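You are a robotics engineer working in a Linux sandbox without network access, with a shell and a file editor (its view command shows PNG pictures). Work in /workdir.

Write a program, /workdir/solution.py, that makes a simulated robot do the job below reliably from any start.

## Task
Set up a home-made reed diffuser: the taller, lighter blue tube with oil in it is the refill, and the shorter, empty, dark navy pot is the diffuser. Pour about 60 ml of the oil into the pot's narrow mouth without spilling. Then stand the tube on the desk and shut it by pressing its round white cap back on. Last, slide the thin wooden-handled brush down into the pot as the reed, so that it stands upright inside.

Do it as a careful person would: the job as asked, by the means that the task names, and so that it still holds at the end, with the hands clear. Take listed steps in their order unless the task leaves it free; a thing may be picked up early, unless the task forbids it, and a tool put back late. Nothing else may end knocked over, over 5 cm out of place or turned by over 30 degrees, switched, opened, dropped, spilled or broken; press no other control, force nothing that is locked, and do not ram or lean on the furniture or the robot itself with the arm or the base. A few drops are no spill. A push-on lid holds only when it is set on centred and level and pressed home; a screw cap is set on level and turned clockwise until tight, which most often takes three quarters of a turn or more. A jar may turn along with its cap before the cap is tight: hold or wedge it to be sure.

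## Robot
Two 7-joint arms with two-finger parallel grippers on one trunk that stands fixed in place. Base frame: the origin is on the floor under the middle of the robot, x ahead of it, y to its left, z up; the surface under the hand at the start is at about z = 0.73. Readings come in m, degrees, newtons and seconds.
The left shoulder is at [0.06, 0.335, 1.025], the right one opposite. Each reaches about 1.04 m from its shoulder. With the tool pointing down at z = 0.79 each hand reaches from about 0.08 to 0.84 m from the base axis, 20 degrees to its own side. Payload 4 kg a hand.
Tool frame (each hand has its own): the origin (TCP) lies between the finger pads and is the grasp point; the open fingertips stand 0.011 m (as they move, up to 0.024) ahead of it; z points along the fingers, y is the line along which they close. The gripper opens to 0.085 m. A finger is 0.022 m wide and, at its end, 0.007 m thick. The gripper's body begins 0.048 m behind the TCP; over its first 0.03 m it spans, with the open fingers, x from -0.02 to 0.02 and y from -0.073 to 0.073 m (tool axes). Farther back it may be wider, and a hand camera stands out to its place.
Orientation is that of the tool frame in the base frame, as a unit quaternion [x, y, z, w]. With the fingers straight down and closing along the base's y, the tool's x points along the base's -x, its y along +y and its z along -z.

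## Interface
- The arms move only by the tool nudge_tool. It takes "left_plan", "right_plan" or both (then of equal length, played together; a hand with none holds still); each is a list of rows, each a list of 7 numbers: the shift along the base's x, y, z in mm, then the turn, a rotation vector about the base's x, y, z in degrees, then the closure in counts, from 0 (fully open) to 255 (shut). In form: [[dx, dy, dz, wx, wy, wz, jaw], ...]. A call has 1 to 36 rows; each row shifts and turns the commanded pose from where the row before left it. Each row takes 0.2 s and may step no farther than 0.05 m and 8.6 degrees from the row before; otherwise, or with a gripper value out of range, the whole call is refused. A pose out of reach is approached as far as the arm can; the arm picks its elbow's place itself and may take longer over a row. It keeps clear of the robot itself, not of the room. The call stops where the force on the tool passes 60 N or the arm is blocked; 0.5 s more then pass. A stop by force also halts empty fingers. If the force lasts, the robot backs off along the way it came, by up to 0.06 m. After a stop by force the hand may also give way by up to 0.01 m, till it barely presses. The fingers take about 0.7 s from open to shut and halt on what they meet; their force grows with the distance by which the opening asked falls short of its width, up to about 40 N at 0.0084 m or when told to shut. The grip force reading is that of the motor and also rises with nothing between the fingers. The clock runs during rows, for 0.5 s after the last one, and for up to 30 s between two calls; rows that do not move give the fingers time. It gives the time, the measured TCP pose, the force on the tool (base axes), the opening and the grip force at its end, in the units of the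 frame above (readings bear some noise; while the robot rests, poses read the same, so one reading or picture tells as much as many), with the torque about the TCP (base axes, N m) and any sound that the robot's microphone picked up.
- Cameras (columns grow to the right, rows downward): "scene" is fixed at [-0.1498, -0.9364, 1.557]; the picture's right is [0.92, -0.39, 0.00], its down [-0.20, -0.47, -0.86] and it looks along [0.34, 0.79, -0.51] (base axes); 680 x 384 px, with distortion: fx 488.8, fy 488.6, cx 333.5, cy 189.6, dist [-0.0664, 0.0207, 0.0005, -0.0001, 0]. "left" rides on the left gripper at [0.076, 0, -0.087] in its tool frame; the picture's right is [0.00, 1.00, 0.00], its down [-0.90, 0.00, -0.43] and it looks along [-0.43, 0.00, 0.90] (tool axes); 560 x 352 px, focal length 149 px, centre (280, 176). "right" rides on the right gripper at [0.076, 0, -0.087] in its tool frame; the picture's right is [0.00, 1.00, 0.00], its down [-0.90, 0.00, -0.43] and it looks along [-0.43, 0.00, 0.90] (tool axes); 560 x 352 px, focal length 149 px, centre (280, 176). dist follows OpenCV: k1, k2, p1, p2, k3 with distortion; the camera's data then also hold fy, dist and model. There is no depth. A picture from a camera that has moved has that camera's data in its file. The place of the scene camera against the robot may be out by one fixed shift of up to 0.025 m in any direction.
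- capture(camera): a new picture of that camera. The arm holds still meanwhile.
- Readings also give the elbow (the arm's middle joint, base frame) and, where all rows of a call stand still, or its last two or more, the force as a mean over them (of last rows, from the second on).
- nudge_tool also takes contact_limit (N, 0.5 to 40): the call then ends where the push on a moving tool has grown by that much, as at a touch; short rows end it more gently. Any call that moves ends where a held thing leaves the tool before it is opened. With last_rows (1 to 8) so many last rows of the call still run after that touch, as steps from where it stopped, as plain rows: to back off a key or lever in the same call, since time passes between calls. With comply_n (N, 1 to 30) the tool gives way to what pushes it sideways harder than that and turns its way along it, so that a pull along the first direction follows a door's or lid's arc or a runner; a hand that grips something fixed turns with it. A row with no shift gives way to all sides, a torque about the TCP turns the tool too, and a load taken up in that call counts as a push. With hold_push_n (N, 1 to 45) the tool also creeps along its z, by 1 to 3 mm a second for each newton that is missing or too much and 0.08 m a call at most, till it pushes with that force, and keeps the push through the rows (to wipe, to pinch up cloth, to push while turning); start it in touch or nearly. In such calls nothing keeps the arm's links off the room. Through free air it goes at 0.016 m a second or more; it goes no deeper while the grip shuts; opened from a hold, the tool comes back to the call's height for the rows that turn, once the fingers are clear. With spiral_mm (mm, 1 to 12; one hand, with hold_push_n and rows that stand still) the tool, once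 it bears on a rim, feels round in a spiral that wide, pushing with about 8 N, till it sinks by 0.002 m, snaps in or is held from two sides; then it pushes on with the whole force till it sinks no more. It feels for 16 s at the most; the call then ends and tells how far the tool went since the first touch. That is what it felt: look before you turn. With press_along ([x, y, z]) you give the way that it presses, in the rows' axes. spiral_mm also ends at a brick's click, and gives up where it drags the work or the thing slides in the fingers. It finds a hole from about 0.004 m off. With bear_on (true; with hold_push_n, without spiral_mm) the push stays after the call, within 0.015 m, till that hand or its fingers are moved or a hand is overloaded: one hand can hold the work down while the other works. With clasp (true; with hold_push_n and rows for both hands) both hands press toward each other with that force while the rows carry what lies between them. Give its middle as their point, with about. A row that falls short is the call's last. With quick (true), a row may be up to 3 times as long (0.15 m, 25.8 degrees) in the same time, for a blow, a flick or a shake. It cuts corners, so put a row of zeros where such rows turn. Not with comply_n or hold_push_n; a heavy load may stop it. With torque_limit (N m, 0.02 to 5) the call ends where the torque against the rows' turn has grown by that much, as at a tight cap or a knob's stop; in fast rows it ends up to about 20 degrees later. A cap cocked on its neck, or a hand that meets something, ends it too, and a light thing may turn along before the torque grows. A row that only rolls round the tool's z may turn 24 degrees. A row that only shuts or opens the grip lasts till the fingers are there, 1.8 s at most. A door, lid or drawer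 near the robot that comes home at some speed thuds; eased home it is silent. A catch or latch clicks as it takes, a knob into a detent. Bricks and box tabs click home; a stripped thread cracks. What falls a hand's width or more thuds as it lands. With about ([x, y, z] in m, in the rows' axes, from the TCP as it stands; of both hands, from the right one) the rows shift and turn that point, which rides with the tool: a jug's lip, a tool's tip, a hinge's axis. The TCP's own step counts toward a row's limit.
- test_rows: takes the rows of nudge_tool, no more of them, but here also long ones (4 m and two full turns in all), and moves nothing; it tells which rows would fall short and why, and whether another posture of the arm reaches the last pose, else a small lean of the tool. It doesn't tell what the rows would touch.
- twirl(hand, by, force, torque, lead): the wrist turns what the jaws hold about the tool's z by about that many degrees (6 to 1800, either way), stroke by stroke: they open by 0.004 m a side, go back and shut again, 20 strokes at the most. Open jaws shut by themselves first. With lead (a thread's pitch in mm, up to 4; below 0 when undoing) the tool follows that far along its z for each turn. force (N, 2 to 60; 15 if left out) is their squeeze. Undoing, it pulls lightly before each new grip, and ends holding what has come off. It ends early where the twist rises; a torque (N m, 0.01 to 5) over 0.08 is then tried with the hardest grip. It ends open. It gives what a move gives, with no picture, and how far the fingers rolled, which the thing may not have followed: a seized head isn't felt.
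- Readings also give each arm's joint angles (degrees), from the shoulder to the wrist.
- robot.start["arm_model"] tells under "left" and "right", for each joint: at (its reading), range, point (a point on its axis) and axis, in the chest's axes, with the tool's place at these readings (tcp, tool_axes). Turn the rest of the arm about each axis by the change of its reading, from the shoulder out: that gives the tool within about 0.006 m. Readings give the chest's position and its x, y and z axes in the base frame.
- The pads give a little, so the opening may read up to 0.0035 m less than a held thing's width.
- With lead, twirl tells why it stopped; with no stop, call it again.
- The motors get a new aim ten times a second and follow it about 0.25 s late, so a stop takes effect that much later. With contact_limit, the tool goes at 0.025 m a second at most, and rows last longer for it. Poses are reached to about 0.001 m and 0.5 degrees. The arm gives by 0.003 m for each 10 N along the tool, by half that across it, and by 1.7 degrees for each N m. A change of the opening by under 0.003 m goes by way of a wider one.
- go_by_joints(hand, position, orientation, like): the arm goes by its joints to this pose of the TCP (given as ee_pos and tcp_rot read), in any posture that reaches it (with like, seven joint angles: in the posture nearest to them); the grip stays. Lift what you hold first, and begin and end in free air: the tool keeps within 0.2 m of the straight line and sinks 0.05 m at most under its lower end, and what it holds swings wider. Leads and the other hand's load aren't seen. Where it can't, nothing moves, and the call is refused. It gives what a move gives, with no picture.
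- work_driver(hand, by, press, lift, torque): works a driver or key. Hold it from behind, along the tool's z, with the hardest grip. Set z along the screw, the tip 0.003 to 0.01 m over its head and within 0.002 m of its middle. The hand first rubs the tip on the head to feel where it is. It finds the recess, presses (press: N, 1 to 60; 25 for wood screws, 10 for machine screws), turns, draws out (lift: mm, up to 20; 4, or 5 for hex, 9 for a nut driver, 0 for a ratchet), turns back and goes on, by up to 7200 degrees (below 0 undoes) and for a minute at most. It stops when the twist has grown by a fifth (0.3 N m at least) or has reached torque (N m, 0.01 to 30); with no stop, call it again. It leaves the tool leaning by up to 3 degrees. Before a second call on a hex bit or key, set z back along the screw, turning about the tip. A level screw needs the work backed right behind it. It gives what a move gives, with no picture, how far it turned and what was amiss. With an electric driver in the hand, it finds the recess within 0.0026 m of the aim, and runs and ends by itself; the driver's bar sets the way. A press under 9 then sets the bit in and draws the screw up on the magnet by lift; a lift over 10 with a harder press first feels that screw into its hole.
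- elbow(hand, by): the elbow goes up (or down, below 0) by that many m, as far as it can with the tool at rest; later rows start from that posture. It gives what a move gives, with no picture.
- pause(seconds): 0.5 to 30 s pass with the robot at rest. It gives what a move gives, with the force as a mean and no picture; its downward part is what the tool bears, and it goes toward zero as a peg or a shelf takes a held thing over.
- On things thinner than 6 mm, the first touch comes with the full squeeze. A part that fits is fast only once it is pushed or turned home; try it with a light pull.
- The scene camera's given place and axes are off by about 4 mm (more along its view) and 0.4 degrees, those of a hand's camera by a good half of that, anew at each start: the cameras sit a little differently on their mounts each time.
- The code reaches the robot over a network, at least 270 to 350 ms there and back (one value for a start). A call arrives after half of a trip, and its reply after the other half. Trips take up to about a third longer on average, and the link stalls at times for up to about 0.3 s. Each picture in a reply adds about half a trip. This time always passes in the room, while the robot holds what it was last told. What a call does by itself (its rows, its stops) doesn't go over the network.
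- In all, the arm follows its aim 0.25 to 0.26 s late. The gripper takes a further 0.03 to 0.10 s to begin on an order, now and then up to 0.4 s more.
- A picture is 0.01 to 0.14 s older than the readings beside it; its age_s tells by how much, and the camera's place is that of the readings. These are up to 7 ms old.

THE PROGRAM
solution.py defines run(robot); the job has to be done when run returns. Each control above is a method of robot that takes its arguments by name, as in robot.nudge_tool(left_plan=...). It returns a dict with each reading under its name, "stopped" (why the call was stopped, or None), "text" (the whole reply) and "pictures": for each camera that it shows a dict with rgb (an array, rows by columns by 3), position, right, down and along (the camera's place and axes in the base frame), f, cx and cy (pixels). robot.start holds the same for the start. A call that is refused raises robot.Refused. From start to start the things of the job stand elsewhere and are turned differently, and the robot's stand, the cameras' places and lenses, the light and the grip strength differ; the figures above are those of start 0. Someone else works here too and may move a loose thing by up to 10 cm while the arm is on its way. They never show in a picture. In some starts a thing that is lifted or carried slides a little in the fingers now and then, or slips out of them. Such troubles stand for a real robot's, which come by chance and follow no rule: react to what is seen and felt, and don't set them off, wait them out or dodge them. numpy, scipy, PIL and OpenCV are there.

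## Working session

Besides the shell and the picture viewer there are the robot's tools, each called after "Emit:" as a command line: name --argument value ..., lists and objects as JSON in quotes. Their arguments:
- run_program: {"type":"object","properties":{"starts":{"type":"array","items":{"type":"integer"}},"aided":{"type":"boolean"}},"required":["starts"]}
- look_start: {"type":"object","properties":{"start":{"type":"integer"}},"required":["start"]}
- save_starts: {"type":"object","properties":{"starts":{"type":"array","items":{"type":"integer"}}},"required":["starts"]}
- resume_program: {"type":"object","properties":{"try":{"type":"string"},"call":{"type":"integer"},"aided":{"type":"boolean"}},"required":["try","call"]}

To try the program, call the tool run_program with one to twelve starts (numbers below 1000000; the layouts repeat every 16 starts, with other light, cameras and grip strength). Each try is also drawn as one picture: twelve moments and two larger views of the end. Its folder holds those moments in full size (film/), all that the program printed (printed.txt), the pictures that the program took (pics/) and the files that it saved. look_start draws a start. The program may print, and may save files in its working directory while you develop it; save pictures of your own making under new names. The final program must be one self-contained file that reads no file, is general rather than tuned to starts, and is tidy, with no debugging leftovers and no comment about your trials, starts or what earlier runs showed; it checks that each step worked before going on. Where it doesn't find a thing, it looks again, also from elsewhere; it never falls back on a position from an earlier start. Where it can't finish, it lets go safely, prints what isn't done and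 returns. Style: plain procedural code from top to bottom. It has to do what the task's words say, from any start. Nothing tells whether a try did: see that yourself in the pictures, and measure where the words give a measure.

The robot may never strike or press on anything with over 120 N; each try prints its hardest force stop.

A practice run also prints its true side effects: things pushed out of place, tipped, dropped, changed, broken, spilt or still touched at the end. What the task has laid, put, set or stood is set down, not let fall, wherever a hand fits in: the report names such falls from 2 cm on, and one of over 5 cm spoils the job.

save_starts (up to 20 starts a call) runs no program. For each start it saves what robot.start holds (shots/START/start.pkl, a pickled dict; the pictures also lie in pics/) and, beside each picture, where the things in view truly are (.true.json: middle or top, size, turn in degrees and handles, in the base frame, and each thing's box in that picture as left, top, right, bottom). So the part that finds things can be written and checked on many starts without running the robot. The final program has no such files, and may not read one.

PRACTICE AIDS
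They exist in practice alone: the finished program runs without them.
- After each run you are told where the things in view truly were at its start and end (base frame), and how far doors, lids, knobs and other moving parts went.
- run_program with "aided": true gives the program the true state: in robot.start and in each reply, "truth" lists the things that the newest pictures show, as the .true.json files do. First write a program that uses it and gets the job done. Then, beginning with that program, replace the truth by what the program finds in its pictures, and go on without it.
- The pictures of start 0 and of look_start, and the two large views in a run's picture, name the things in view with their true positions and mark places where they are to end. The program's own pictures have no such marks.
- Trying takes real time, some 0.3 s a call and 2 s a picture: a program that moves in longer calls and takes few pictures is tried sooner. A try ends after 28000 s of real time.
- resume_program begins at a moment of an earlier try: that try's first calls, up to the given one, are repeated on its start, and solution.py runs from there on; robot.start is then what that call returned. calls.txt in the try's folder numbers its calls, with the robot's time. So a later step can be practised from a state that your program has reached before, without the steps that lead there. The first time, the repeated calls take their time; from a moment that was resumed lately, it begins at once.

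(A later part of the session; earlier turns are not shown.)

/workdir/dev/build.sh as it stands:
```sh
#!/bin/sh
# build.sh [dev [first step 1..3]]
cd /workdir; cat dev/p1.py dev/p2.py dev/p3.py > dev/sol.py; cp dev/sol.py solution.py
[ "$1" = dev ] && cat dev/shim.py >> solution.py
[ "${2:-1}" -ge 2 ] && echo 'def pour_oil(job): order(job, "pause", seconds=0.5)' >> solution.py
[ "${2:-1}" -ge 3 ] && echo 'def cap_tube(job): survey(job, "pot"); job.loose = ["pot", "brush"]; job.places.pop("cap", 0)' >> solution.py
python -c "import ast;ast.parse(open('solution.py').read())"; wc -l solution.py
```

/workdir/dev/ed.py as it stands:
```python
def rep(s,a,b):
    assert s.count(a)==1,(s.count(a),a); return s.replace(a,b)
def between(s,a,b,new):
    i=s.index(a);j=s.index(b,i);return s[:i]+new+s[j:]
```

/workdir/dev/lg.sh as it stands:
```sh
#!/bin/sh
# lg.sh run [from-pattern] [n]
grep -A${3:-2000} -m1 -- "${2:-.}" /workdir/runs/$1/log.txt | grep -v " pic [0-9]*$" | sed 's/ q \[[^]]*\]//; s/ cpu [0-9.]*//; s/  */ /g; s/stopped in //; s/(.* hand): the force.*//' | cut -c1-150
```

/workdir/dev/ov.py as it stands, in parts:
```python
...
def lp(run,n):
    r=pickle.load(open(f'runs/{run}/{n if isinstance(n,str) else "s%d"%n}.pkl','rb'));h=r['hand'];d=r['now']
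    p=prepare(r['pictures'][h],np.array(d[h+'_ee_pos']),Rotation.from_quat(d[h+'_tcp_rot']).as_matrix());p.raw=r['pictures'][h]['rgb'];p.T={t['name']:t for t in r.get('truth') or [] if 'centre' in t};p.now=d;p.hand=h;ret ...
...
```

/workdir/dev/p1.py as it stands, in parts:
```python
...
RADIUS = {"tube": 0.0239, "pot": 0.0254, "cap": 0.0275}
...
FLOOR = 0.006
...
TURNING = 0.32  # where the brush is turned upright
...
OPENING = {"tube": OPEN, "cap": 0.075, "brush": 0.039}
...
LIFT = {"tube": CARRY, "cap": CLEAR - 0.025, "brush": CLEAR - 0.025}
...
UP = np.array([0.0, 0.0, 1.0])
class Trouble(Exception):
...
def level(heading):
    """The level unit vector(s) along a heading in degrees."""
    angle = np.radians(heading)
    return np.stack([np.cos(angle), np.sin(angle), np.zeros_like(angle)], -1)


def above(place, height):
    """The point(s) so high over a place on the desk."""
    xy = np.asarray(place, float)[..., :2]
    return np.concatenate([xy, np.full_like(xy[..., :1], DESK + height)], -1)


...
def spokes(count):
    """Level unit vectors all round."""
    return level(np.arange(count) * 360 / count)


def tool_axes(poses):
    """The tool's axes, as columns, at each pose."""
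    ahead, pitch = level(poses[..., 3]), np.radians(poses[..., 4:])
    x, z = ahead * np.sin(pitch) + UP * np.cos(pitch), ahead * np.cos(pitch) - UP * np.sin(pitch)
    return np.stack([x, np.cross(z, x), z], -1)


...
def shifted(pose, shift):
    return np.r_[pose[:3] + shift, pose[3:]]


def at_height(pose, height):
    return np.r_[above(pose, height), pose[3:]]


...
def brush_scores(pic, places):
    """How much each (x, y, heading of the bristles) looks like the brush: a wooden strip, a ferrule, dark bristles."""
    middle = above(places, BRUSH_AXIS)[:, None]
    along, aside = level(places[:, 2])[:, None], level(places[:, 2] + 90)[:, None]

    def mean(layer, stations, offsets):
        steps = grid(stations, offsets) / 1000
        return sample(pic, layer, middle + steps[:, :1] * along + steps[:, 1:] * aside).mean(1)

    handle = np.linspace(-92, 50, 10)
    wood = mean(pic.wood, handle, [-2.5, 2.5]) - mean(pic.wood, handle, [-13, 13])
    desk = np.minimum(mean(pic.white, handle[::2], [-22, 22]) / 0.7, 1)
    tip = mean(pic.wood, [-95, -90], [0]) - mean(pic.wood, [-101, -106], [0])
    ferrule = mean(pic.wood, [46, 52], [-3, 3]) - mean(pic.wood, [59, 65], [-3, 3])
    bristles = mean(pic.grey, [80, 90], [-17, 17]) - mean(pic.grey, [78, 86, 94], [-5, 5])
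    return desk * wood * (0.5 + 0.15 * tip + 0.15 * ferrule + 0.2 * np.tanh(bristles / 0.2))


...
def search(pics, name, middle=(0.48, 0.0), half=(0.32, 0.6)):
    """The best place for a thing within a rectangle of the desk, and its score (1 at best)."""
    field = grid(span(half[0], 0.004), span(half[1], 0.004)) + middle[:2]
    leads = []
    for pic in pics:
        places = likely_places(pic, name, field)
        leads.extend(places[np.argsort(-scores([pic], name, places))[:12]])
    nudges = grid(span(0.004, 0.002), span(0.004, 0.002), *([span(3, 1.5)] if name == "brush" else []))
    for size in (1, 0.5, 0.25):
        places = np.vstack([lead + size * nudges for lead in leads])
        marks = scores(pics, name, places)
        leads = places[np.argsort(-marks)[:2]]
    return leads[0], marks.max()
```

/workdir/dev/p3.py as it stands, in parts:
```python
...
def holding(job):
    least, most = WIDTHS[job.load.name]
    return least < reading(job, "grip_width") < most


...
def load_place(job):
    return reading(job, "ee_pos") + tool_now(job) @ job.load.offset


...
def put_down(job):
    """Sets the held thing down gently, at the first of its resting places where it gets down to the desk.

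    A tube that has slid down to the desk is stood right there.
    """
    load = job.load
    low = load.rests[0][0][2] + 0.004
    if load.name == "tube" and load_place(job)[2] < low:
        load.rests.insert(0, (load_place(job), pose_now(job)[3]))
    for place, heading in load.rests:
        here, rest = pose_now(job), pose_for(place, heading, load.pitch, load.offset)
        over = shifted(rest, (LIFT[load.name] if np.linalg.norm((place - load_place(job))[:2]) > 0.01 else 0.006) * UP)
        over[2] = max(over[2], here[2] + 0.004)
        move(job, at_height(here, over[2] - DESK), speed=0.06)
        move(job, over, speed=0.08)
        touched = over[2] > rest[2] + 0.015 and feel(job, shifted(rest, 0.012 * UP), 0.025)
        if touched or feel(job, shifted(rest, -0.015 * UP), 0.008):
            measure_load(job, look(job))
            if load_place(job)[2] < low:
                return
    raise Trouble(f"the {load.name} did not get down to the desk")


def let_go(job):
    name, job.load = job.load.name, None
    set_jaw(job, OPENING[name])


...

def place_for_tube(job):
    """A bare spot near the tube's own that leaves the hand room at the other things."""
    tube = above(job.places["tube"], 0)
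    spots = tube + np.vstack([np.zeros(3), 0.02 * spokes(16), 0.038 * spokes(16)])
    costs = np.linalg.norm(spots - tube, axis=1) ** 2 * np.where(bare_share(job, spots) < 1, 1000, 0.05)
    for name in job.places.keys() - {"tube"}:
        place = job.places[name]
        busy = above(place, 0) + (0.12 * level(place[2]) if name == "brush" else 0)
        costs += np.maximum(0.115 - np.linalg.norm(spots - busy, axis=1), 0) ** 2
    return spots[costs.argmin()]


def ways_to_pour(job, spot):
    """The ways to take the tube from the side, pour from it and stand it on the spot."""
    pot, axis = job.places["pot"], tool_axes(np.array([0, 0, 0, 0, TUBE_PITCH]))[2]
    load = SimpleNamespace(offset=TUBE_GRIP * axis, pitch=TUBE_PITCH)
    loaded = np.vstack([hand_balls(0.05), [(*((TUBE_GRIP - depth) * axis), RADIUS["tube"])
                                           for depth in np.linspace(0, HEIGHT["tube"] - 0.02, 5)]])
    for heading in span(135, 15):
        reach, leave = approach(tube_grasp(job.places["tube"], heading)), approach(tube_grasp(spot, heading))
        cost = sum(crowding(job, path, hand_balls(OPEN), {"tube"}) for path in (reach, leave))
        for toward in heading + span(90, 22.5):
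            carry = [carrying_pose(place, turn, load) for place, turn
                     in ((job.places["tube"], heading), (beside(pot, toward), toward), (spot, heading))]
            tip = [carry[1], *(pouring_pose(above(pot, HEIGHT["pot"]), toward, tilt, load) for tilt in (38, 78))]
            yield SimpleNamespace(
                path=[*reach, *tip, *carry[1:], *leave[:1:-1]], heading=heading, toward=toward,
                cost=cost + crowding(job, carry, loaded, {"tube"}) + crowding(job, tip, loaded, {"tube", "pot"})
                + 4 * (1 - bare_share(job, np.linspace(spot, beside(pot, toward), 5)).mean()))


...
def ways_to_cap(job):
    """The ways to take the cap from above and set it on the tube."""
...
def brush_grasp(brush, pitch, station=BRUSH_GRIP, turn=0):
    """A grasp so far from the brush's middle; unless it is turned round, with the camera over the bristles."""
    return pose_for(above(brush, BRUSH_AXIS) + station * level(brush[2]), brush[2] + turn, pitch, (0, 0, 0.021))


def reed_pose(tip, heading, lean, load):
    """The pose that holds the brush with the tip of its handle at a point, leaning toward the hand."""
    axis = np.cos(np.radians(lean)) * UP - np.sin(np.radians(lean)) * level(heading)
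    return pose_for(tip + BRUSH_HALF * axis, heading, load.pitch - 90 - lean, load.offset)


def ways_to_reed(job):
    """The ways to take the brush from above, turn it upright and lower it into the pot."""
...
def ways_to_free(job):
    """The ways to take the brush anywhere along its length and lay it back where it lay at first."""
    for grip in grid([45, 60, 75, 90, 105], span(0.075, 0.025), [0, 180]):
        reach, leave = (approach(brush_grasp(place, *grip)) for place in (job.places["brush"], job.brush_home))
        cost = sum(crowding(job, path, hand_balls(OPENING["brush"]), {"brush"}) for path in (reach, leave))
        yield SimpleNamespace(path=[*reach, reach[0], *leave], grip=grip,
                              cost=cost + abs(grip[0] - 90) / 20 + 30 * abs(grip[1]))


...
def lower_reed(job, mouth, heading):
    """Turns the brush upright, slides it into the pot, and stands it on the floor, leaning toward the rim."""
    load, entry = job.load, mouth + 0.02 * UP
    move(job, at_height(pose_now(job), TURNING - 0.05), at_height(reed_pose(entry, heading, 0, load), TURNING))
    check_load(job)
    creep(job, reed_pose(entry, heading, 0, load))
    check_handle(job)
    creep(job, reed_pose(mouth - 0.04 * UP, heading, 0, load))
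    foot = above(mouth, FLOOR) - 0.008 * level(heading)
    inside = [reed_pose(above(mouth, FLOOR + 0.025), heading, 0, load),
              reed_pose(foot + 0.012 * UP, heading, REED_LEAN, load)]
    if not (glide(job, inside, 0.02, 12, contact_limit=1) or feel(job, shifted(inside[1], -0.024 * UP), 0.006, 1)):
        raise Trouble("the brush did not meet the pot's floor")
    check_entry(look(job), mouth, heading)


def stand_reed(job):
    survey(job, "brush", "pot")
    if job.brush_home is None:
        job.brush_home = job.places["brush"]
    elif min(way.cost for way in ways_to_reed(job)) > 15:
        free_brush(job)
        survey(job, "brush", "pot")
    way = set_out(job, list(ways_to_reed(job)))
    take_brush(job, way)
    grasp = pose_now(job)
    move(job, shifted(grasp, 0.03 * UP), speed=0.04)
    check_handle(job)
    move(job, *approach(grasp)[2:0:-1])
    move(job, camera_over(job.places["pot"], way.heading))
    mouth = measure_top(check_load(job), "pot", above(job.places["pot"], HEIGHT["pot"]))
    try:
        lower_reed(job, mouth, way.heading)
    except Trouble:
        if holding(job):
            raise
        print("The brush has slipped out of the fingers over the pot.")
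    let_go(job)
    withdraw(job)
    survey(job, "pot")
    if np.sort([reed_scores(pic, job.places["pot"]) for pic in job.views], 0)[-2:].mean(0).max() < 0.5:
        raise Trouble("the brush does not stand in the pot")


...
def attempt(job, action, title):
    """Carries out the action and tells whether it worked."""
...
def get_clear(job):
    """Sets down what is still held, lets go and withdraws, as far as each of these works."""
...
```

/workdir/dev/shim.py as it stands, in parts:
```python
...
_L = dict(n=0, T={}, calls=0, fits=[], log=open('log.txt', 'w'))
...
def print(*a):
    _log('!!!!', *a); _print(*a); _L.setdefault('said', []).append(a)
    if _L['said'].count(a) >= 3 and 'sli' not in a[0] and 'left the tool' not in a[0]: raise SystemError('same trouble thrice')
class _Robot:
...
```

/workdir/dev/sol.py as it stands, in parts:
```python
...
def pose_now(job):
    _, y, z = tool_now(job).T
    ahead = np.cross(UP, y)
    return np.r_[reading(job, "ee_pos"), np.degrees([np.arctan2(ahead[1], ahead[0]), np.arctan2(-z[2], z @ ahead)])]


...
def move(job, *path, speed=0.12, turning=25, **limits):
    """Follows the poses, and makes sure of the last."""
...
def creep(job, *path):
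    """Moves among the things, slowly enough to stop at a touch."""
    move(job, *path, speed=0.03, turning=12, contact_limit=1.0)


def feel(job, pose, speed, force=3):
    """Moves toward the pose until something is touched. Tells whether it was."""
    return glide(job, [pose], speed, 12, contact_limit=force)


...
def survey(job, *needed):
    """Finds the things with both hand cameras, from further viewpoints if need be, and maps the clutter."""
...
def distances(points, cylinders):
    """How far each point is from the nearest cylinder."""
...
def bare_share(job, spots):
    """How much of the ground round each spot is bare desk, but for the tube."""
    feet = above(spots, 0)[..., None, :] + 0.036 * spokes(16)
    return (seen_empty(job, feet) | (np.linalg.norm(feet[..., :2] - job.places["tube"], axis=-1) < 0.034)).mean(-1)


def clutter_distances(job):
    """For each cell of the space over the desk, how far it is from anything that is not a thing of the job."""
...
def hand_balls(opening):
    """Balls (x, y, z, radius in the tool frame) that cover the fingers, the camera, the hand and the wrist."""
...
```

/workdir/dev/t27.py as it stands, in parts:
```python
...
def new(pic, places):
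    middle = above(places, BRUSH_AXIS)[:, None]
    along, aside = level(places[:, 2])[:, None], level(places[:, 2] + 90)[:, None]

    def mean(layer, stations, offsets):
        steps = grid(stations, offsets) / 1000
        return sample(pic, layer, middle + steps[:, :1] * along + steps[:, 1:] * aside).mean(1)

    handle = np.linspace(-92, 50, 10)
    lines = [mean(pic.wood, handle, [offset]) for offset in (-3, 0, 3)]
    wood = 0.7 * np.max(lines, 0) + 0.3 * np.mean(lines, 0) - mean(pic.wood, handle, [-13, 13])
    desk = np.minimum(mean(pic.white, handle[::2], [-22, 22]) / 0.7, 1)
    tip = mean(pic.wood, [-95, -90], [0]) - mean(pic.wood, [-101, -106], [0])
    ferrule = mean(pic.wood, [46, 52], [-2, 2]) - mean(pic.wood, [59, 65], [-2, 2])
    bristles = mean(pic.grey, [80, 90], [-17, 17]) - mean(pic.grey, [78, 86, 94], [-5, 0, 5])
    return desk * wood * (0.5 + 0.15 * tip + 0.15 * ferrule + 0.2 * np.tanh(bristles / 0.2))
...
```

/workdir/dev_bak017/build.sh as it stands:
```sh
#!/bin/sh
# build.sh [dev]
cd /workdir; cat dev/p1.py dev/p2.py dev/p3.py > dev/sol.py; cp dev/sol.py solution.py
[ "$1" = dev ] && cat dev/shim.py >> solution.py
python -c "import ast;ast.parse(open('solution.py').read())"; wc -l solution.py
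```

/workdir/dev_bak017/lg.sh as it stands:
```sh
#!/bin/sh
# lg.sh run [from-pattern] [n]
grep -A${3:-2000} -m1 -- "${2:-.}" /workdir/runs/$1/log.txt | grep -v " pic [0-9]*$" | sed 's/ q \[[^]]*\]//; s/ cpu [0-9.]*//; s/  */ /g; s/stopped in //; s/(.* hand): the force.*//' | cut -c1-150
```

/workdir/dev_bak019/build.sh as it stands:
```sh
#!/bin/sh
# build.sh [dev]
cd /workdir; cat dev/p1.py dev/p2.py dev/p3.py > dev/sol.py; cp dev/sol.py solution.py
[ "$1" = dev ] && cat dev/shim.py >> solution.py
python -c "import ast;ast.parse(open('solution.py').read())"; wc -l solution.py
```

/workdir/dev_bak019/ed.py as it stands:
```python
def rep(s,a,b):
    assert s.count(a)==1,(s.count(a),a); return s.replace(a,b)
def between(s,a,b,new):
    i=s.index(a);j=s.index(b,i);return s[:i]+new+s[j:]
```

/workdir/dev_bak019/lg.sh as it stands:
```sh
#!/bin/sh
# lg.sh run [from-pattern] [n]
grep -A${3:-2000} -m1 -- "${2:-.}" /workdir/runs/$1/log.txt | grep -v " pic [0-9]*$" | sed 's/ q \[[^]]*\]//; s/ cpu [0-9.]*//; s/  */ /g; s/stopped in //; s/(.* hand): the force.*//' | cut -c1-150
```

```bash
cd /workdir && cat > dev/e24.py <<'EOF'
import sys; sys.path.insert(0,'dev')
from ed import *
s=open('dev/p1.py').read()
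s=rep(s,'''    wood = mean(pic.wood, handle, [-2.5, 2.5]) - mean(pic.wood, handle, [-13, 13])
''','''    lines = [mean(pic.wood, handle, [offset]) for offset in (-3, 0, 3)]
    wood = 0.7 * np.max(lines, 0) + 0.3 * np.mean(lines, 0) - mean(pic.wood, handle, [-13, 13])
''')
s=rep(s,'[46, 52], [-3, 3]) - mean(pic.wood, [59, 65], [-3, 3])','[46, 52], [-2, 2]) - mean(pic.wood, [59, 65], [-2, 2])')
s=rep(s,'[78, 86, 94], [-5, 5])','[78, 86, 94], [-5, 0, 5])')
s=rep(s,'(0.5 + 0.15 * tip + 0.15 * ferrule + 0.2 * np.tanh(bristles / 0.2))','(0.6 + 0.18 * tip + 0.18 * ferrule + 0.24 * np.tanh(bristles / 0.2))')
s=rep(s,'its score (1 at best)','its score (about 1 at best)')
open('dev/p1.py','w').write(s)

s=open('dev/p3.py').read()
s=between(s,'def place_for_tube','def ways_to_pour','''def place_for_tube(job):
    """A bare spot near the tube's own that leaves the hand room at the other things."""
    tube = above(job.places["tube"], 0)
    spots = tube + np.vstack([np.zeros(3), 0.02 * spokes(16), 0.036 * spokes(16)])
    costs = np.linalg.norm(spots - tube, axis=1) ** 2 * np.where(bare_share(job, spots) < 1, 1000, 0.05)
    for name in job.places.keys() & {"pot", "cap"}:
        costs += np.maximum(0.115 - np.linalg.norm(spots[:, :2] - job.places[name], axis=1), 0) ** 2
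    if "brush" in job.places:
        grasp, balls = brush_grasp(job.places["brush"], 100), hand_balls(OPENING["brush"])
        centres = grasp[:3] + balls[:, :3] @ tool_axes(grasp).T
        rooms = [(distances(centres, [(x, y, RADIUS["cap"], 0.15)]) - balls[:, 3]).min() for x, y, _ in spots]
        costs += 2 * np.maximum(0.05 - np.array(rooms), 0) ** 2
    return spots[costs.argmin()]


''')
open('dev/p3.py','w').write(s)
EOF
python dev/e24.py; dev/build.sh dev; cat dev_bak022/p?.py > dev/sol22.py
cat > dev/t28.py <<'EOF'
import sys,glob,re; sys.path.insert(0,'dev')
from ov import *
import sol,sol22
from multiprocessing import Pool
def one(run):
    V=[lp(run,n) for n in (1,2,3,4)]
    T={}
    for p in V: T.update(p.T)
    job=SimpleNamespace(views=V,places={'tube':np.array(T['ball tube']['centre'][:2]),'pot':np.array(T['brush pot']['centre'][:2]),'cap':np.array(T['ball tube cap']['centre'][:2]),'brush':np.r_[T['dusting brush']['centre'][:2],90]})
    job.clutter=clutter_distances(job);t0=job.places['tube'];o=f'{run} tube-brush {(t0-job.places["brush"][:2])*1000}'
    for m in (sol22,sol):
        job.places['tube']=t0;sp=m.place_for_tube(job);pour=min(w.cost for w in ways_to_pour(job,sp));job.places['tube']=sp[:2]
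        capc=min(w.cost for w in ways_to_cap(job));cap=job.places.pop('cap')
        w=min(ways_to_reed(job),key=lambda w:w.cost);job.places['cap']=cap
        o+=f' | {(sp[:2]-t0)*1000} pour {pour:.1f} cap {capc:.1f} reed {w.cost:.1f} {w.grip}'
    return o
if __name__=='__main__':
    runs={}
    for d in sorted(glob.glob('runs/01[789]_start*')+glob.glob('runs/02[12]_start*')): runs[int(d.split('start')[1])%16]=d.split('/')[1]
    with Pool(3) as P: print(*P.map(one,[runs[k] for k in sorted(runs)]),sep='\n')
EOF
time python dev/t28.py
```

```text
1256 solution.py
021_start16 tube-brush [ 40. 154.] | [26.9 26.9] pour 0.1 cap 0.2 reed 0.8 (95,) | [33.3 13.8] pour 0.2 cap 0.2 reed 0.9 (95,)
021_start17 tube-brush [ 83. 116.] | [14.5 35.1] pour 0.6 cap 0.2 reed 0.5 (100,) | [13.8 33.3] pour 0.6 cap 0.2 reed 0.5 (100,)
021_start18 tube-brush [-13. 165.] | [-14.5  35.1] pour 0.0 cap 0.2 reed 1.1 (90,) | [ 0. 36.] pour 0.0 cap 0.2 reed 1.1 (90,)
022_start19 tube-brush [ 85. 158.] | [ 7.7 18.5] pour 0.5 cap 0.2 reed 0.1 (100,) | [13.8 33.3] pour 0.6 cap 0.2 reed 0.1 (100,)
021_start20 tube-brush [ 54. 119.] | [38.  0.] pour 0.7 cap 0.2 reed 0.7 (95,) | [33.3 13.8] pour 0.5 cap 0.2 reed 0.5 (100,)
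021_start21 tube-brush [ 17. 177.] | [ 0. 38.] pour 0.0 cap 0.2 reed 1.6 (95,) | [ 0. 36.] pour 0.0 cap 0.2 reed 1.5 (95,)
022_start22 tube-brush [-24. 207.] | [26.9 26.9] pour 0.2 cap 0.4 reed 0.5 (100,) | [13.8 33.3] pour 0.3 cap 0.4 reed 0.6 (100,)
021_start23 tube-brush [ -3. 156.] | [ 0. 38.] pour 0.1 cap 0.2 reed 1.7 (90,) | [ 0. 36.] pour 0.1 cap 0.2 reed 1.8 (90,)
022_start24 tube-brush [ 57. 148.] | [35.1 14.5] pour 2.3 cap 0.2 reed 0.5 (100,) | [33.3 13.8] pour 2.2 cap 0.2 reed 0.5 (100,)
022_start25 tube-brush [  6. 213.] | [-7.7 18.5] pour 0.0 cap 0.2 reed 1.1 (100,) | [-13.8  33.3] pour 0.0 cap 0.2 reed 0.5 (100,)
022_start26 tube-brush [ -2. 151.] | [ 0. 38.] pour 0.0 cap 0.2 reed 2.0 (90,) | [ 0. 36.] pour 0.0 cap 0.2 reed 2.3 (90,)
022_start27 tube-brush [ 55. 217.] | [18.5  7.7] pour 2.4 cap 0.2 reed 0.3 (100,) | [18.5  7.7] pour 2.4 cap 0.2 reed 0.3 (100,)
022_start28 tube-brush [ 95. 127.] | [0. 0.] pour 3.1 cap 5.4 reed 6.3 (85,) | [0. 0.] pour 3.1 cap 5.4 reed 6.3 (85,)
022_start29 tube-brush [ -6. 214.] | [ 0. 20.] pour 0.0 cap 0.2 reed 0.2 (100,) | [ 0. 20.] pour 0.0 cap 0.2 reed 0.2 (100,)
022_start30 tube-brush [ 89. 102.] | [  0. -38.] pour 0.8 cap 0.2 reed 19.4 (85,) | [ 0. 36.] pour 0.5 cap 0.2 reed 0.4 (100,)
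022_start31 tube-brush [ 89. 143.] | [ 0. 38.] pour 0.5 cap 0.2 reed 0.2 (100,) | [ 0. 36.] pour 0.5 cap 0.2 reed 0.2 (100,)
real	0m19.965s
user	0m36.257s
sys	0m1.214s
```

```bash
cd /workdir && grep -n "fit_held_\|0.036 \* spokes\|105 - job\|LIFT" dev/p?.py
cat > dev/e25.py <<'EOF'
import sys; sys.path.insert(0,'dev')
from ed import *
s=open('dev/p3.py').read()
s=rep(s,'''    A tube that has slid down to the desk is stood right there.
    """
    load = job.load
    low = load.rests[0][0][2] + 0.004
''','''    A tube that has slid down to the desk is stood right there; a drooping brush is pressed flat.
    """
    load = job.load
    low, force = load.rests[0][0][2] + 0.004, 8 if load.name == "brush" else 3
''')
s=rep(s,'feel(job, shifted(rest, 0.012 * UP), 0.025)','feel(job, shifted(rest, 0.012 * UP), 0.025, force)')
s=rep(s,'feel(job, shifted(rest, -0.015 * UP), 0.008)','feel(job, shifted(rest, -0.015 * UP), 0.008, force)')
s=rep(s,'30 * abs(grip[1]))','60 * abs(grip[1] - 0.01))')
s=rep(s,'''    load, entry = job.load, mouth + 0.02 * UP
''','''    load, entry = job.load, mouth + 0.02 * UP - 0.006 * level(heading)
''')
s=rep(s,'''    creep(job, reed_pose(mouth - 0.04 * UP, heading, 0, load))
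    foot = above(mouth, FLOOR) - 0.008 * level(heading)
    inside = [reed_pose(above(mouth, FLOOR + 0.025), heading, 0, load),
''','''    creep(job, reed_pose(entry - 0.06 * UP, heading, 0, load))
    foot = above(mouth, FLOOR) - 0.008 * level(heading)
    inside = [reed_pose(above(entry, FLOOR + 0.025), heading, 0, load),
''')
s=rep(s,'''        if holding(job):
            raise
''','''        if holding(job):
            move(job, at_height(pose_now(job), TURNING), speed=0.05)
            raise
''')
open('dev/p3.py','w').write(s)
EOF
python dev/e25.py && dev/build.sh dev 3
```

```text
dev/p1.py:51:LIFT = {"tube": CARRY, "cap": CLEAR - 0.025, "brush": CLEAR - 0.025}
dev/p1.py:260:def fit_held_tube(pic, rim, axes):
dev/p1.py:270:def fit_held_cap(pic, top, axes):
dev/p1.py:279:def fit_held_brush(pic, middle, axes):
dev/p2.py:161:    feet = above(spots, 0)[..., None, :] + 0.036 * spokes(16)
dev/p3.py:41:    fit = {"tube": fit_held_tube, "cap": fit_held_cap, "brush": fit_held_brush}[load.name]
dev/p3.py:73:        over = shifted(rest, (LIFT[load.name] if np.linalg.norm((place - load_place(job))[:2]) > 0.01 else 0.006) * UP)
dev/p3.py:134:    spots = tube + np.vstack([np.zeros(3), 0.02 * spokes(16), 0.036 * spokes(16)])
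dev/p3.py:449:    droop = np.radians(max(5, 105 - job.load.pitch)) * (BRUSH_HALF + BRUSH_GRIP)
1259 solution.py
```

```bash
cd /workdir && cat > dev/e26.py <<'EOF'
import sys; sys.path.insert(0,'dev')
from ed import *
s=open('dev/p3.py').read()
s=rep(s,'def stand_reed(job):\n    survey(job, "brush", "pot")','def insert_brush(job):\n    survey(job, "brush", "pot")')
s=between(s,'''    try:
        lower_reed(job, mouth, way.heading)''','''    survey(job, "pot")
    if np.sort''','''    lower_reed(job, mouth, way.heading)
    let_go(job)


def stand_reed(job):
    attempt(job, insert_brush, "bringing the brush to the pot")
    get_clear(job)
''')
s=rep(s,'''        over = shifted(rest, (LIFT[load.name] if np.linalg.norm((place - load_place(job))[:2]) > 0.01 else 0.006) * UP)
''','''        lift = TURNING if here[4] < load.pitch - 45 else LIFT[load.name]
        over = shifted(rest, (lift if np.linalg.norm((place - load_place(job))[:2]) > 0.01 else 0.006) * UP)
''')
open('dev/p3.py','w').write(s)
s=open('dev/shim.py').read()
s=rep(s,"and 'sli' not in a[0]","and 'sli' not in a[0] and 'does not stand' not in a[0]")
open('dev/shim.py','w').write(s)
EOF
python dev/e26.py && dev/build.sh dev 3
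```

```text
1258 solution.py
```

Emit:
resume_program --try "022_start30" --call 268 --aided true

```text
start 30: the program crashed; ended at 747 s after 21 calls; force stops 0; side effects: none; picture: runs/023_start30/film.png
truly, at the start (base frame, m): ball tube middle [0.489, -0.12, 0.797], turned -121.0 degrees; brush pot middle [0.347, 0.058, 0.785], turned -38.0 degrees; dusting brush middle [0.4, -0.222, 0.734], turned -180.0 degrees; brush pot top [0.347, 0.058, 0.736], turned -38.0 degrees; sponge middle [0.545, 0.13, 0.746]; table tennis ball middle [0.585, -0.18, 0.754], turned 179.0 degrees; usb stick middle [0.586, -0.325, 0.734], turned -110.0 degrees; table tennis ball middle [0.57, -0.115, 0.754], turned -15.0 degrees; ball tube cap middle [0.35, -0.15, 0.741], turned 180.0 degrees; cracked ball middle [0.646, -0.197, 0.751], turned -83.0 degrees; table tennis ball middle [0.598, -0.07, 0.754], turned -112.0 degrees; mug middle [0.57, 0.3, 0.777], turned -140.0 degrees; plastic tub middle [0.817, 0.012, 0.956], turned 180.0 degrees; table tennis ball middle [0.64, -0.125, 0.754], turned 82.0 degrees; ball tray middle [0.61, -0.13, 0.746], turned 180.0 degrees; table tennis ball middle [0.65, -0.065, 0.754], turned 151.0 degrees
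truly, at the end (base frame, m): ball tube middle [0.49, -0.156, 0.797], turned -116.0 degrees; brush pot middle [0.347, 0.058, 0.785], turned -38.0 degrees; dusting brush middle [0.396, -0.245, 0.738], turned -90.0 degrees; brush pot top [0.347, 0.058, 0.736], turned -38.0 degrees; ball tube cap middle [0.49, -0.156, 0.868], turned -174.0 degrees; mug middle [0.57, 0.3, 0.777], turned -140.0 degrees; table tennis ball middle [0.585, -0.18, 0.754], turned 179.0 degrees; usb stick middle [0.586, -0.325, 0.734], turned -110.0 degrees; cracked ball middle [0.646, -0.197, 0.751], turned -83.0 degrees; sponge middle [0.545, 0.13, 0.746]; table tennis ball middle [0.57, -0.115, 0.754], turned -15.0 degrees; table tennis ball middle [0.64, -0.125, 0.754], turned 82.0 degrees; ball tray middle [0.61, -0.13, 0.746], turned 180.0 degrees; table tennis ball middle [0.598, -0.07, 0.754], turned -112.0 degrees; plastic tub middle [0.817, 0.012, 0.956], turned 180.0 degrees; table tennis ball middle [0.65, -0.065, 0.754], turned 151.0 degrees
Traceback (most recent call last):
  File "solution.py", line 1256, in run
    def run(robot): _run(_Robot(robot))
                    ~~~~^^^^^^^^^^^^^^^
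  File "solution.py", line 1196, in run
    done = attempt(job, step, title)
  File "solution.py", line 1170, in attempt
    action(job)
    ~~~~~~^^^^^
  File "solution.py", line 1158, in stand_reed
    attempt(job, insert_brush, "bringing the brush to the pot")
    ~~~~~~~^^^^^^^^^^^^^^^^^^^^^^^^^^^^^^^^^^^^^^^^^^^^^^^^^^^^
  File "solution.py", line 1170, in attempt
    action(job)
    ~~~~~~^^^^^
  File "solution.py", line 1145, in insert_brush
    way = set_out(job, list(ways_to_reed(job)))
                       ~~~~^^^^^^^^^^^^^^^^^^^
  File "solution.py", line 1069, in ways_to_reed
    + 3 * (1 - bare_share(job, beneath[1:]).mean()))
               ~~~~~~~~~~^^^^^^^^^^^^^^^^^^
  File "solution.py", line 551, in bare_share
    return (seen_empty(job, feet) | (np.linalg.norm(feet[..., :2] - job.places["tube"], axis=-1) < 0.034)).mean(-1)
                                                                    ~~~~~~~~~~^^^^^^^^
KeyError: 'tube'
```

```bash
cd /workdir && python - <<'EOF'
s=open('dev/build.sh').read()
s=s.replace('job.places.pop("cap", 0)','job.places.pop("cap", 0); job.places["tube"] = np.array(_L["T"]["ball tube"]["centre"][:2])')
open('dev/build.sh','w').write(s)
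EOF
dev/build.sh dev 3
```

```text
1258 solution.py
```

Emit:
resume_program --try "022_start30" --call 268 --aided true

```text
start 30: the program ran to its end; ended at 937 s after 104 calls; force stops 0; side effects: none; picture: runs/024_start30/film.png
truly, at the start (base frame, m): ball tube middle [0.489, -0.12, 0.797], turned -121.0 degrees; brush pot middle [0.347, 0.058, 0.785], turned -38.0 degrees; dusting brush middle [0.4, -0.222, 0.734], turned -180.0 degrees; brush pot top [0.347, 0.058, 0.736], turned -38.0 degrees; sponge middle [0.545, 0.13, 0.746]; table tennis ball middle [0.585, -0.18, 0.754], turned 179.0 degrees; usb stick middle [0.586, -0.325, 0.734], turned -110.0 degrees; table tennis ball middle [0.57, -0.115, 0.754], turned -15.0 degrees; ball tube cap middle [0.35, -0.15, 0.741], turned 180.0 degrees; cracked ball middle [0.646, -0.197, 0.751], turned -83.0 degrees; table tennis ball middle [0.598, -0.07, 0.754], turned -112.0 degrees; mug middle [0.57, 0.3, 0.777], turned -140.0 degrees; plastic tub middle [0.817, 0.012, 0.956], turned 180.0 degrees; table tennis ball middle [0.64, -0.125, 0.754], turned 82.0 degrees; ball tray middle [0.61, -0.13, 0.746], turned 180.0 degrees; table tennis ball middle [0.65, -0.065, 0.754], turned 151.0 degrees
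truly, at the end (base frame, m): ball tube middle [0.49, -0.156, 0.797], turned -116.0 degrees; brush pot middle [0.347, 0.058, 0.785], turned -38.0 degrees; dusting brush middle [0.331, 0.064, 0.834], turned 165.0 degrees; brush pot top [0.347, 0.058, 0.736], turned -38.0 degrees; ball tube cap middle [0.49, -0.156, 0.868], turned -174.0 degrees; mug middle [0.57, 0.3, 0.777], turned -140.0 degrees; table tennis ball middle [0.585, -0.18, 0.754], turned 179.0 degrees; usb stick middle [0.586, -0.325, 0.734], turned -110.0 degrees; cracked ball middle [0.646, -0.197, 0.751], turned -83.0 degrees; sponge middle [0.545, 0.13, 0.746]; table tennis ball middle [0.57, -0.115, 0.754], turned -15.0 degrees; table tennis ball middle [0.64, -0.125, 0.754], turned 82.0 degrees; ball tray middle [0.61, -0.13, 0.746], turned 180.0 degrees; table tennis ball middle [0.598, -0.07, 0.754], turned -112.0 degrees; plastic tub middle [0.817, 0.012, 0.956], turned 180.0 degrees; table tennis ball middle [0.65, -0.065, 0.754], turned 151.0 degrees
While bringing the brush to the pot, the brush droops in the fingers.
While standing the brush in the pot, the brush does not stand in the pot.
```

```bash
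cd /workdir && dev/lg.sh 024_start30 "WAY" 2000 | grep -v "go_by\|test_rows" | cut -c1-140 | head -130
```

```text
 WAY 6.60 (room 4.70) left [ 58.4 56.4 25.4 4.5 -24.2 119.5 -146.2] {'heading': 30.0, 'grip': [90]}
 WAY 6.67 (room 4.84) right [17.6 6.9 -3.5 89.2 0.4 83.9 68.9] {'heading': -15.0, 'grip': [90]}
 c26 t763 nudge r [ 398.4 -201.2 1100.1 89.8 90.1] w39.6 F [0.26, -0.24, -0.01] 
 c27 t766 nudge r [ 398.1 -202.4 925.5 89.9 90. ] w39.6 F [0.0, 0.7, 0.2] 
 search brush [ 393. -242.5] [90.] 0.87 TRUE [0.396, -0.245, 0.738] tilt 89
 c29 t773 nudge r [ 392.7 -201.4 809.8 89.9 90. ] w39.6 F [0.2, 0.2, -0.6] 
 search brush [ 393.5 -243. ] [90.4] 0.89 TRUE [0.396, -0.245, 0.738] tilt 89
 c31 t776 nudge r [ 393.6 -202.9 768.1 89.9 90. ] w39.6 F [0.3, 0.1, 0.2] 
 c32 t780 nudge r [ 394.3 -203.5 752.4 90.4 90. ] w39.6 F [0.2, -0.3, 0.8] STOP row 15 
 c33 t782 nudge r [ 393.7 -203. 754.9 90.4 89.9] w39.6 F [-0.5, -0.1, 0.4] 
 c34 t784 nudge r [ 393.4 -203.4 754.7 90.4 89.9] w8.7 F [-0.12, -0.12, 0.22] 
 c35 t786 nudge r [ 392.9 -204.2 784. 90.4 89.9] w8.7 F [0.3, -0.5, -1.2] 
 ferrule -6.5 sup 0.86
 load brush [-46.1 -0.2 19.6] pitch 89.9 slid 6.5 tilt 0.0 at [ 393. -250.3 764.3] TRUE [0.393, -0.244, 0.757] tilt 77
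!!!! While bringing the brush to the pot, the brush droops in the fingers.
 ferrule 0.0 sup 0.83
 load brush [-46.1 -0.2 19.6] pitch 89.9 slid 6.5 tilt 0.0 at [ 393. -250.3 764.3] TRUE [0.393, -0.244, 0.757] tilt 77
 c38 t788 nudge r [ 392.9 -204.2 789. 90.4 89.9] w8.7 F [0.4, 0.5, -0.5] 
 c39 t789 nudge r [ 393.9 -195.5 787.6 90.4 90. ] w8.7 F [0.0, 1.2, 0.0] 
 c40 t791 nudge r [ 392.8 -196.4 767. 90.5 90.1] w8.7 F [-0.1, 1.3, 0.4] 
 c41 t794 nudge r [ 392.7 -197.1 754.2 90.4 90. ] w8.7 F [0.6, 0.2, 0.2] STOP row 11 
 ferrule 4.0 sup 1.67
 load brush [-42.1 -0.2 19.6] pitch 89.9 slid 2.5 tilt 0.1 at [ 392.8 -239.2 734.6] TRUE [0.393, -0.239, 0.738] tilt 89
 c43 t797 nudge r [ 392.6 -197. 754.2 90.4 90. ] w38.7 F [0.11, 0.0, -0.01] 
 c44 t799 nudge r [ 392.1 -196.7 809.4 90.4 89.9] w38.7 F [-0.5, 0.4, -0.6] 
 c45 t802 nudge r [ 393.8 -198.5 1100.5 90.4 90.1] w38.7 F [0.5, 0.4, 0.0] 
 c46 t804 nudge r [ 393.8 -198.2 1100.3 90.4 90.1] w85.1 F [-0.18, 0.09, 0.13] 
 search pot [346.5 61.5] [] 0.86 TRUE [0.347, 0.058, 0.785] tilt 0
 search brush [ 390. -242.5] [90.4] 0.57 TRUE [0.393, -0.238, 0.738] tilt 89
 reed 0.00 0
 reed 0.03 15
 reed 0.27 39
 reed 0.28 45
!!!! While standing the brush in the pot, the brush does not stand in the pot.
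 c55 t825 nudge r [ 540.2 -299.1 1099.4 -0. 90.1] w85.1 F [0.2, 0.5, -0.4] 
 c56 t826 nudge r [ 540.2 -299.2 1099.5 0. 90. ] w85.1 F [-0.06, 0.18, -0.34] 
 search pot [347. 61.5] [] 0.86 TRUE [0.347, 0.058, 0.785] tilt 0
 search brush [ 390.5 -240.5] [90.4] 0.64 TRUE [0.393, -0.238, 0.738] tilt 89
 WAY 4.75 (room 2.93) right [17.3 5.9 -4.4 90.3 0.5 83.8 68.6] {'heading': -15.0, 'grip': [90]}
 WAY 4.77 (room 2.80) left [ 59.7 54.9 24.6 7.9 -22.7 117.9 -146.4] {'heading': 30.0, 'grip': [90]}
 c68 t852 nudge r [ 390.3 -200.4 1100. 90.6 90. ] w38.8 F [-0.1, -0.1, -0.21] 
 c69 t854 nudge r [ 389.7 -200.2 925.1 90.6 90. ] w38.8 F [0.0, 0.4, 0.0] 
 search brush [ 391. -236.] [90.] 0.82 TRUE [0.393, -0.238, 0.738] tilt 89
 c71 t862 nudge r [ 390.5 -196.1 809.5 90.1 90.1] w38.8 F [0.2, -0.4, 0.0] 
 search brush [ 390. -235.5] [90.8] 0.86 TRUE [0.393, -0.238, 0.738] tilt 89
 c73 t865 nudge r [ 391. -196.1 769.4 90.5 89.9] w38.8 F [-1.3, 0.4, 0.7] 
 c74 t869 nudge r [ 390.4 -195.6 752.8 90.5 89.8] w38.8 F [0.6, 1.0, -0.4] STOP row 15 
 c75 t870 nudge r [ 389.4 -195.4 754.3 90.5 89.8] w38.8 F [0.1, -0.3, -0.2] 
 c76 t872 nudge r [ 389.3 -196.3 754.3 90.5 89.8] w8.2 F [-0.16, 0.03, 0.05] 
 c77 t874 nudge r [ 390.3 -195.5 783.9 90.5 90.2] w8.2 F [-0.2, 0.2, -0.5] 
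 ferrule -5.0 sup 1.21
 load brush [-44.3 0.4 19.1] pitch 89.8 slid 5.0 tilt 0.4 at [ 391. -239.8 764.9] TRUE [0.391, -0.239, 0.768] tilt 89
 c79 t877 nudge r [ 388.4 -197.1 926.1 90.5 89.6] w8.2 F [0.0, 0.1, -0.5] 
 c80 t882 nudge r [273.3 81.8 923.6 -14.9 89.8] w8.2 F [0.9, 0.6, 0.1] 
 ferrule 1.5 sup 1.44
 load brush [-42.8 0.4 19.1] pitch 89.8 slid 3.5 tilt 0.0 at [231.9 92.4 904.3] TRUE [0.231, 0.093, 0.907] tilt 89
 fit0 pic25 [ 4.8 -1.7 -3.5 0. ] sup 0.59
 fit1 pic25 [-0. 0. -0. 0.] sup 1.00
 top pot [351.2 58.6 836.5] TRUE [0.347, 0.058, 0.785] tilt 0
 c82 t890 nudge r [ 326.5 65.4 1050.5 -15. 0.1] w8.2 F [0.4, -0.2, -0.4] 
 ferrule -0.5 sup 1.18
 load brush [-43.3 0.4 19.1] pitch 89.8 slid 4.0 tilt -89.6 at [ 344.7 59.8 1007.2] TRUE [0.342, 0.061, 1.007] tilt 1
 c84 t894 nudge r [326.6 65. 998.6 -15. -0.4] w8.2 F [0.4, -0.5, -0.5] 
 ferrule 0.5 sup 1.13
 load brush [-42.8 0.4 19.1] pitch 89.8 slid 3.5 tilt -90.1 at [345.3 59.6 955.9] TRUE [0.343, 0.061, 0.956] tilt 1
 c86 t898 nudge r [326.9 65.6 937.5 -15. -0.3] w8.2 F [0.6, -0.8, -0.8] 
 c87 t902 nudge r [315.3 69.8 885.6 -15.1 -4.7] w8.2 F [0.9, -0.9, -0.3] 
 c88 t905 nudge r [313.5 68.4 875.3 -15.1 -4.7] w8.2 F [-0.3, 0.1, 0.0] STOP row 12 
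 c90 t907 nudge r [313.4 68.4 875.3 -15. -4.7] w38.9 F [0.12, -0.1, -0.21] 
 c91 t909 nudge r [259.1 82.6 870.6 -15. -4.7] w38.9 F [0.1, 0.7, -0.7] 
 c92 t914 nudge r [ 260.7 84.4 1100.3 -15. 59.9] w38.9 F [-0.1, 0.1, 0.6] 
 c93 t916 nudge r [ 260.7 84.3 1099.9 -15.2 59.9] w85.0 F [0.13, -0.11, 0.06] 
 search pot [354.5 53. ] [] 0.80 TRUE [0.347, 0.058, 0.785] tilt 0
 search brush [271.5 192.5] [120.] 0.43 TRUE [0.331, 0.064, 0.834] tilt 7
 reed 1.00 47
 reed 0.58 44
 reed 0.60 48
 reed 0.62 38
 c102 t935 nudge l [ 540. 300. 1100.4 0. 90.2] w85.3 F [-0.4, -0.2, -0.1] 
 c103 t937 nudge l [ 540. 300. 1100.4 0. 90.2] w85.3 F [-0.08, -0.19, 0.04] 
```

```bash
cd /workdir && dev/build.sh dev
```

```text
1256 solution.py
```

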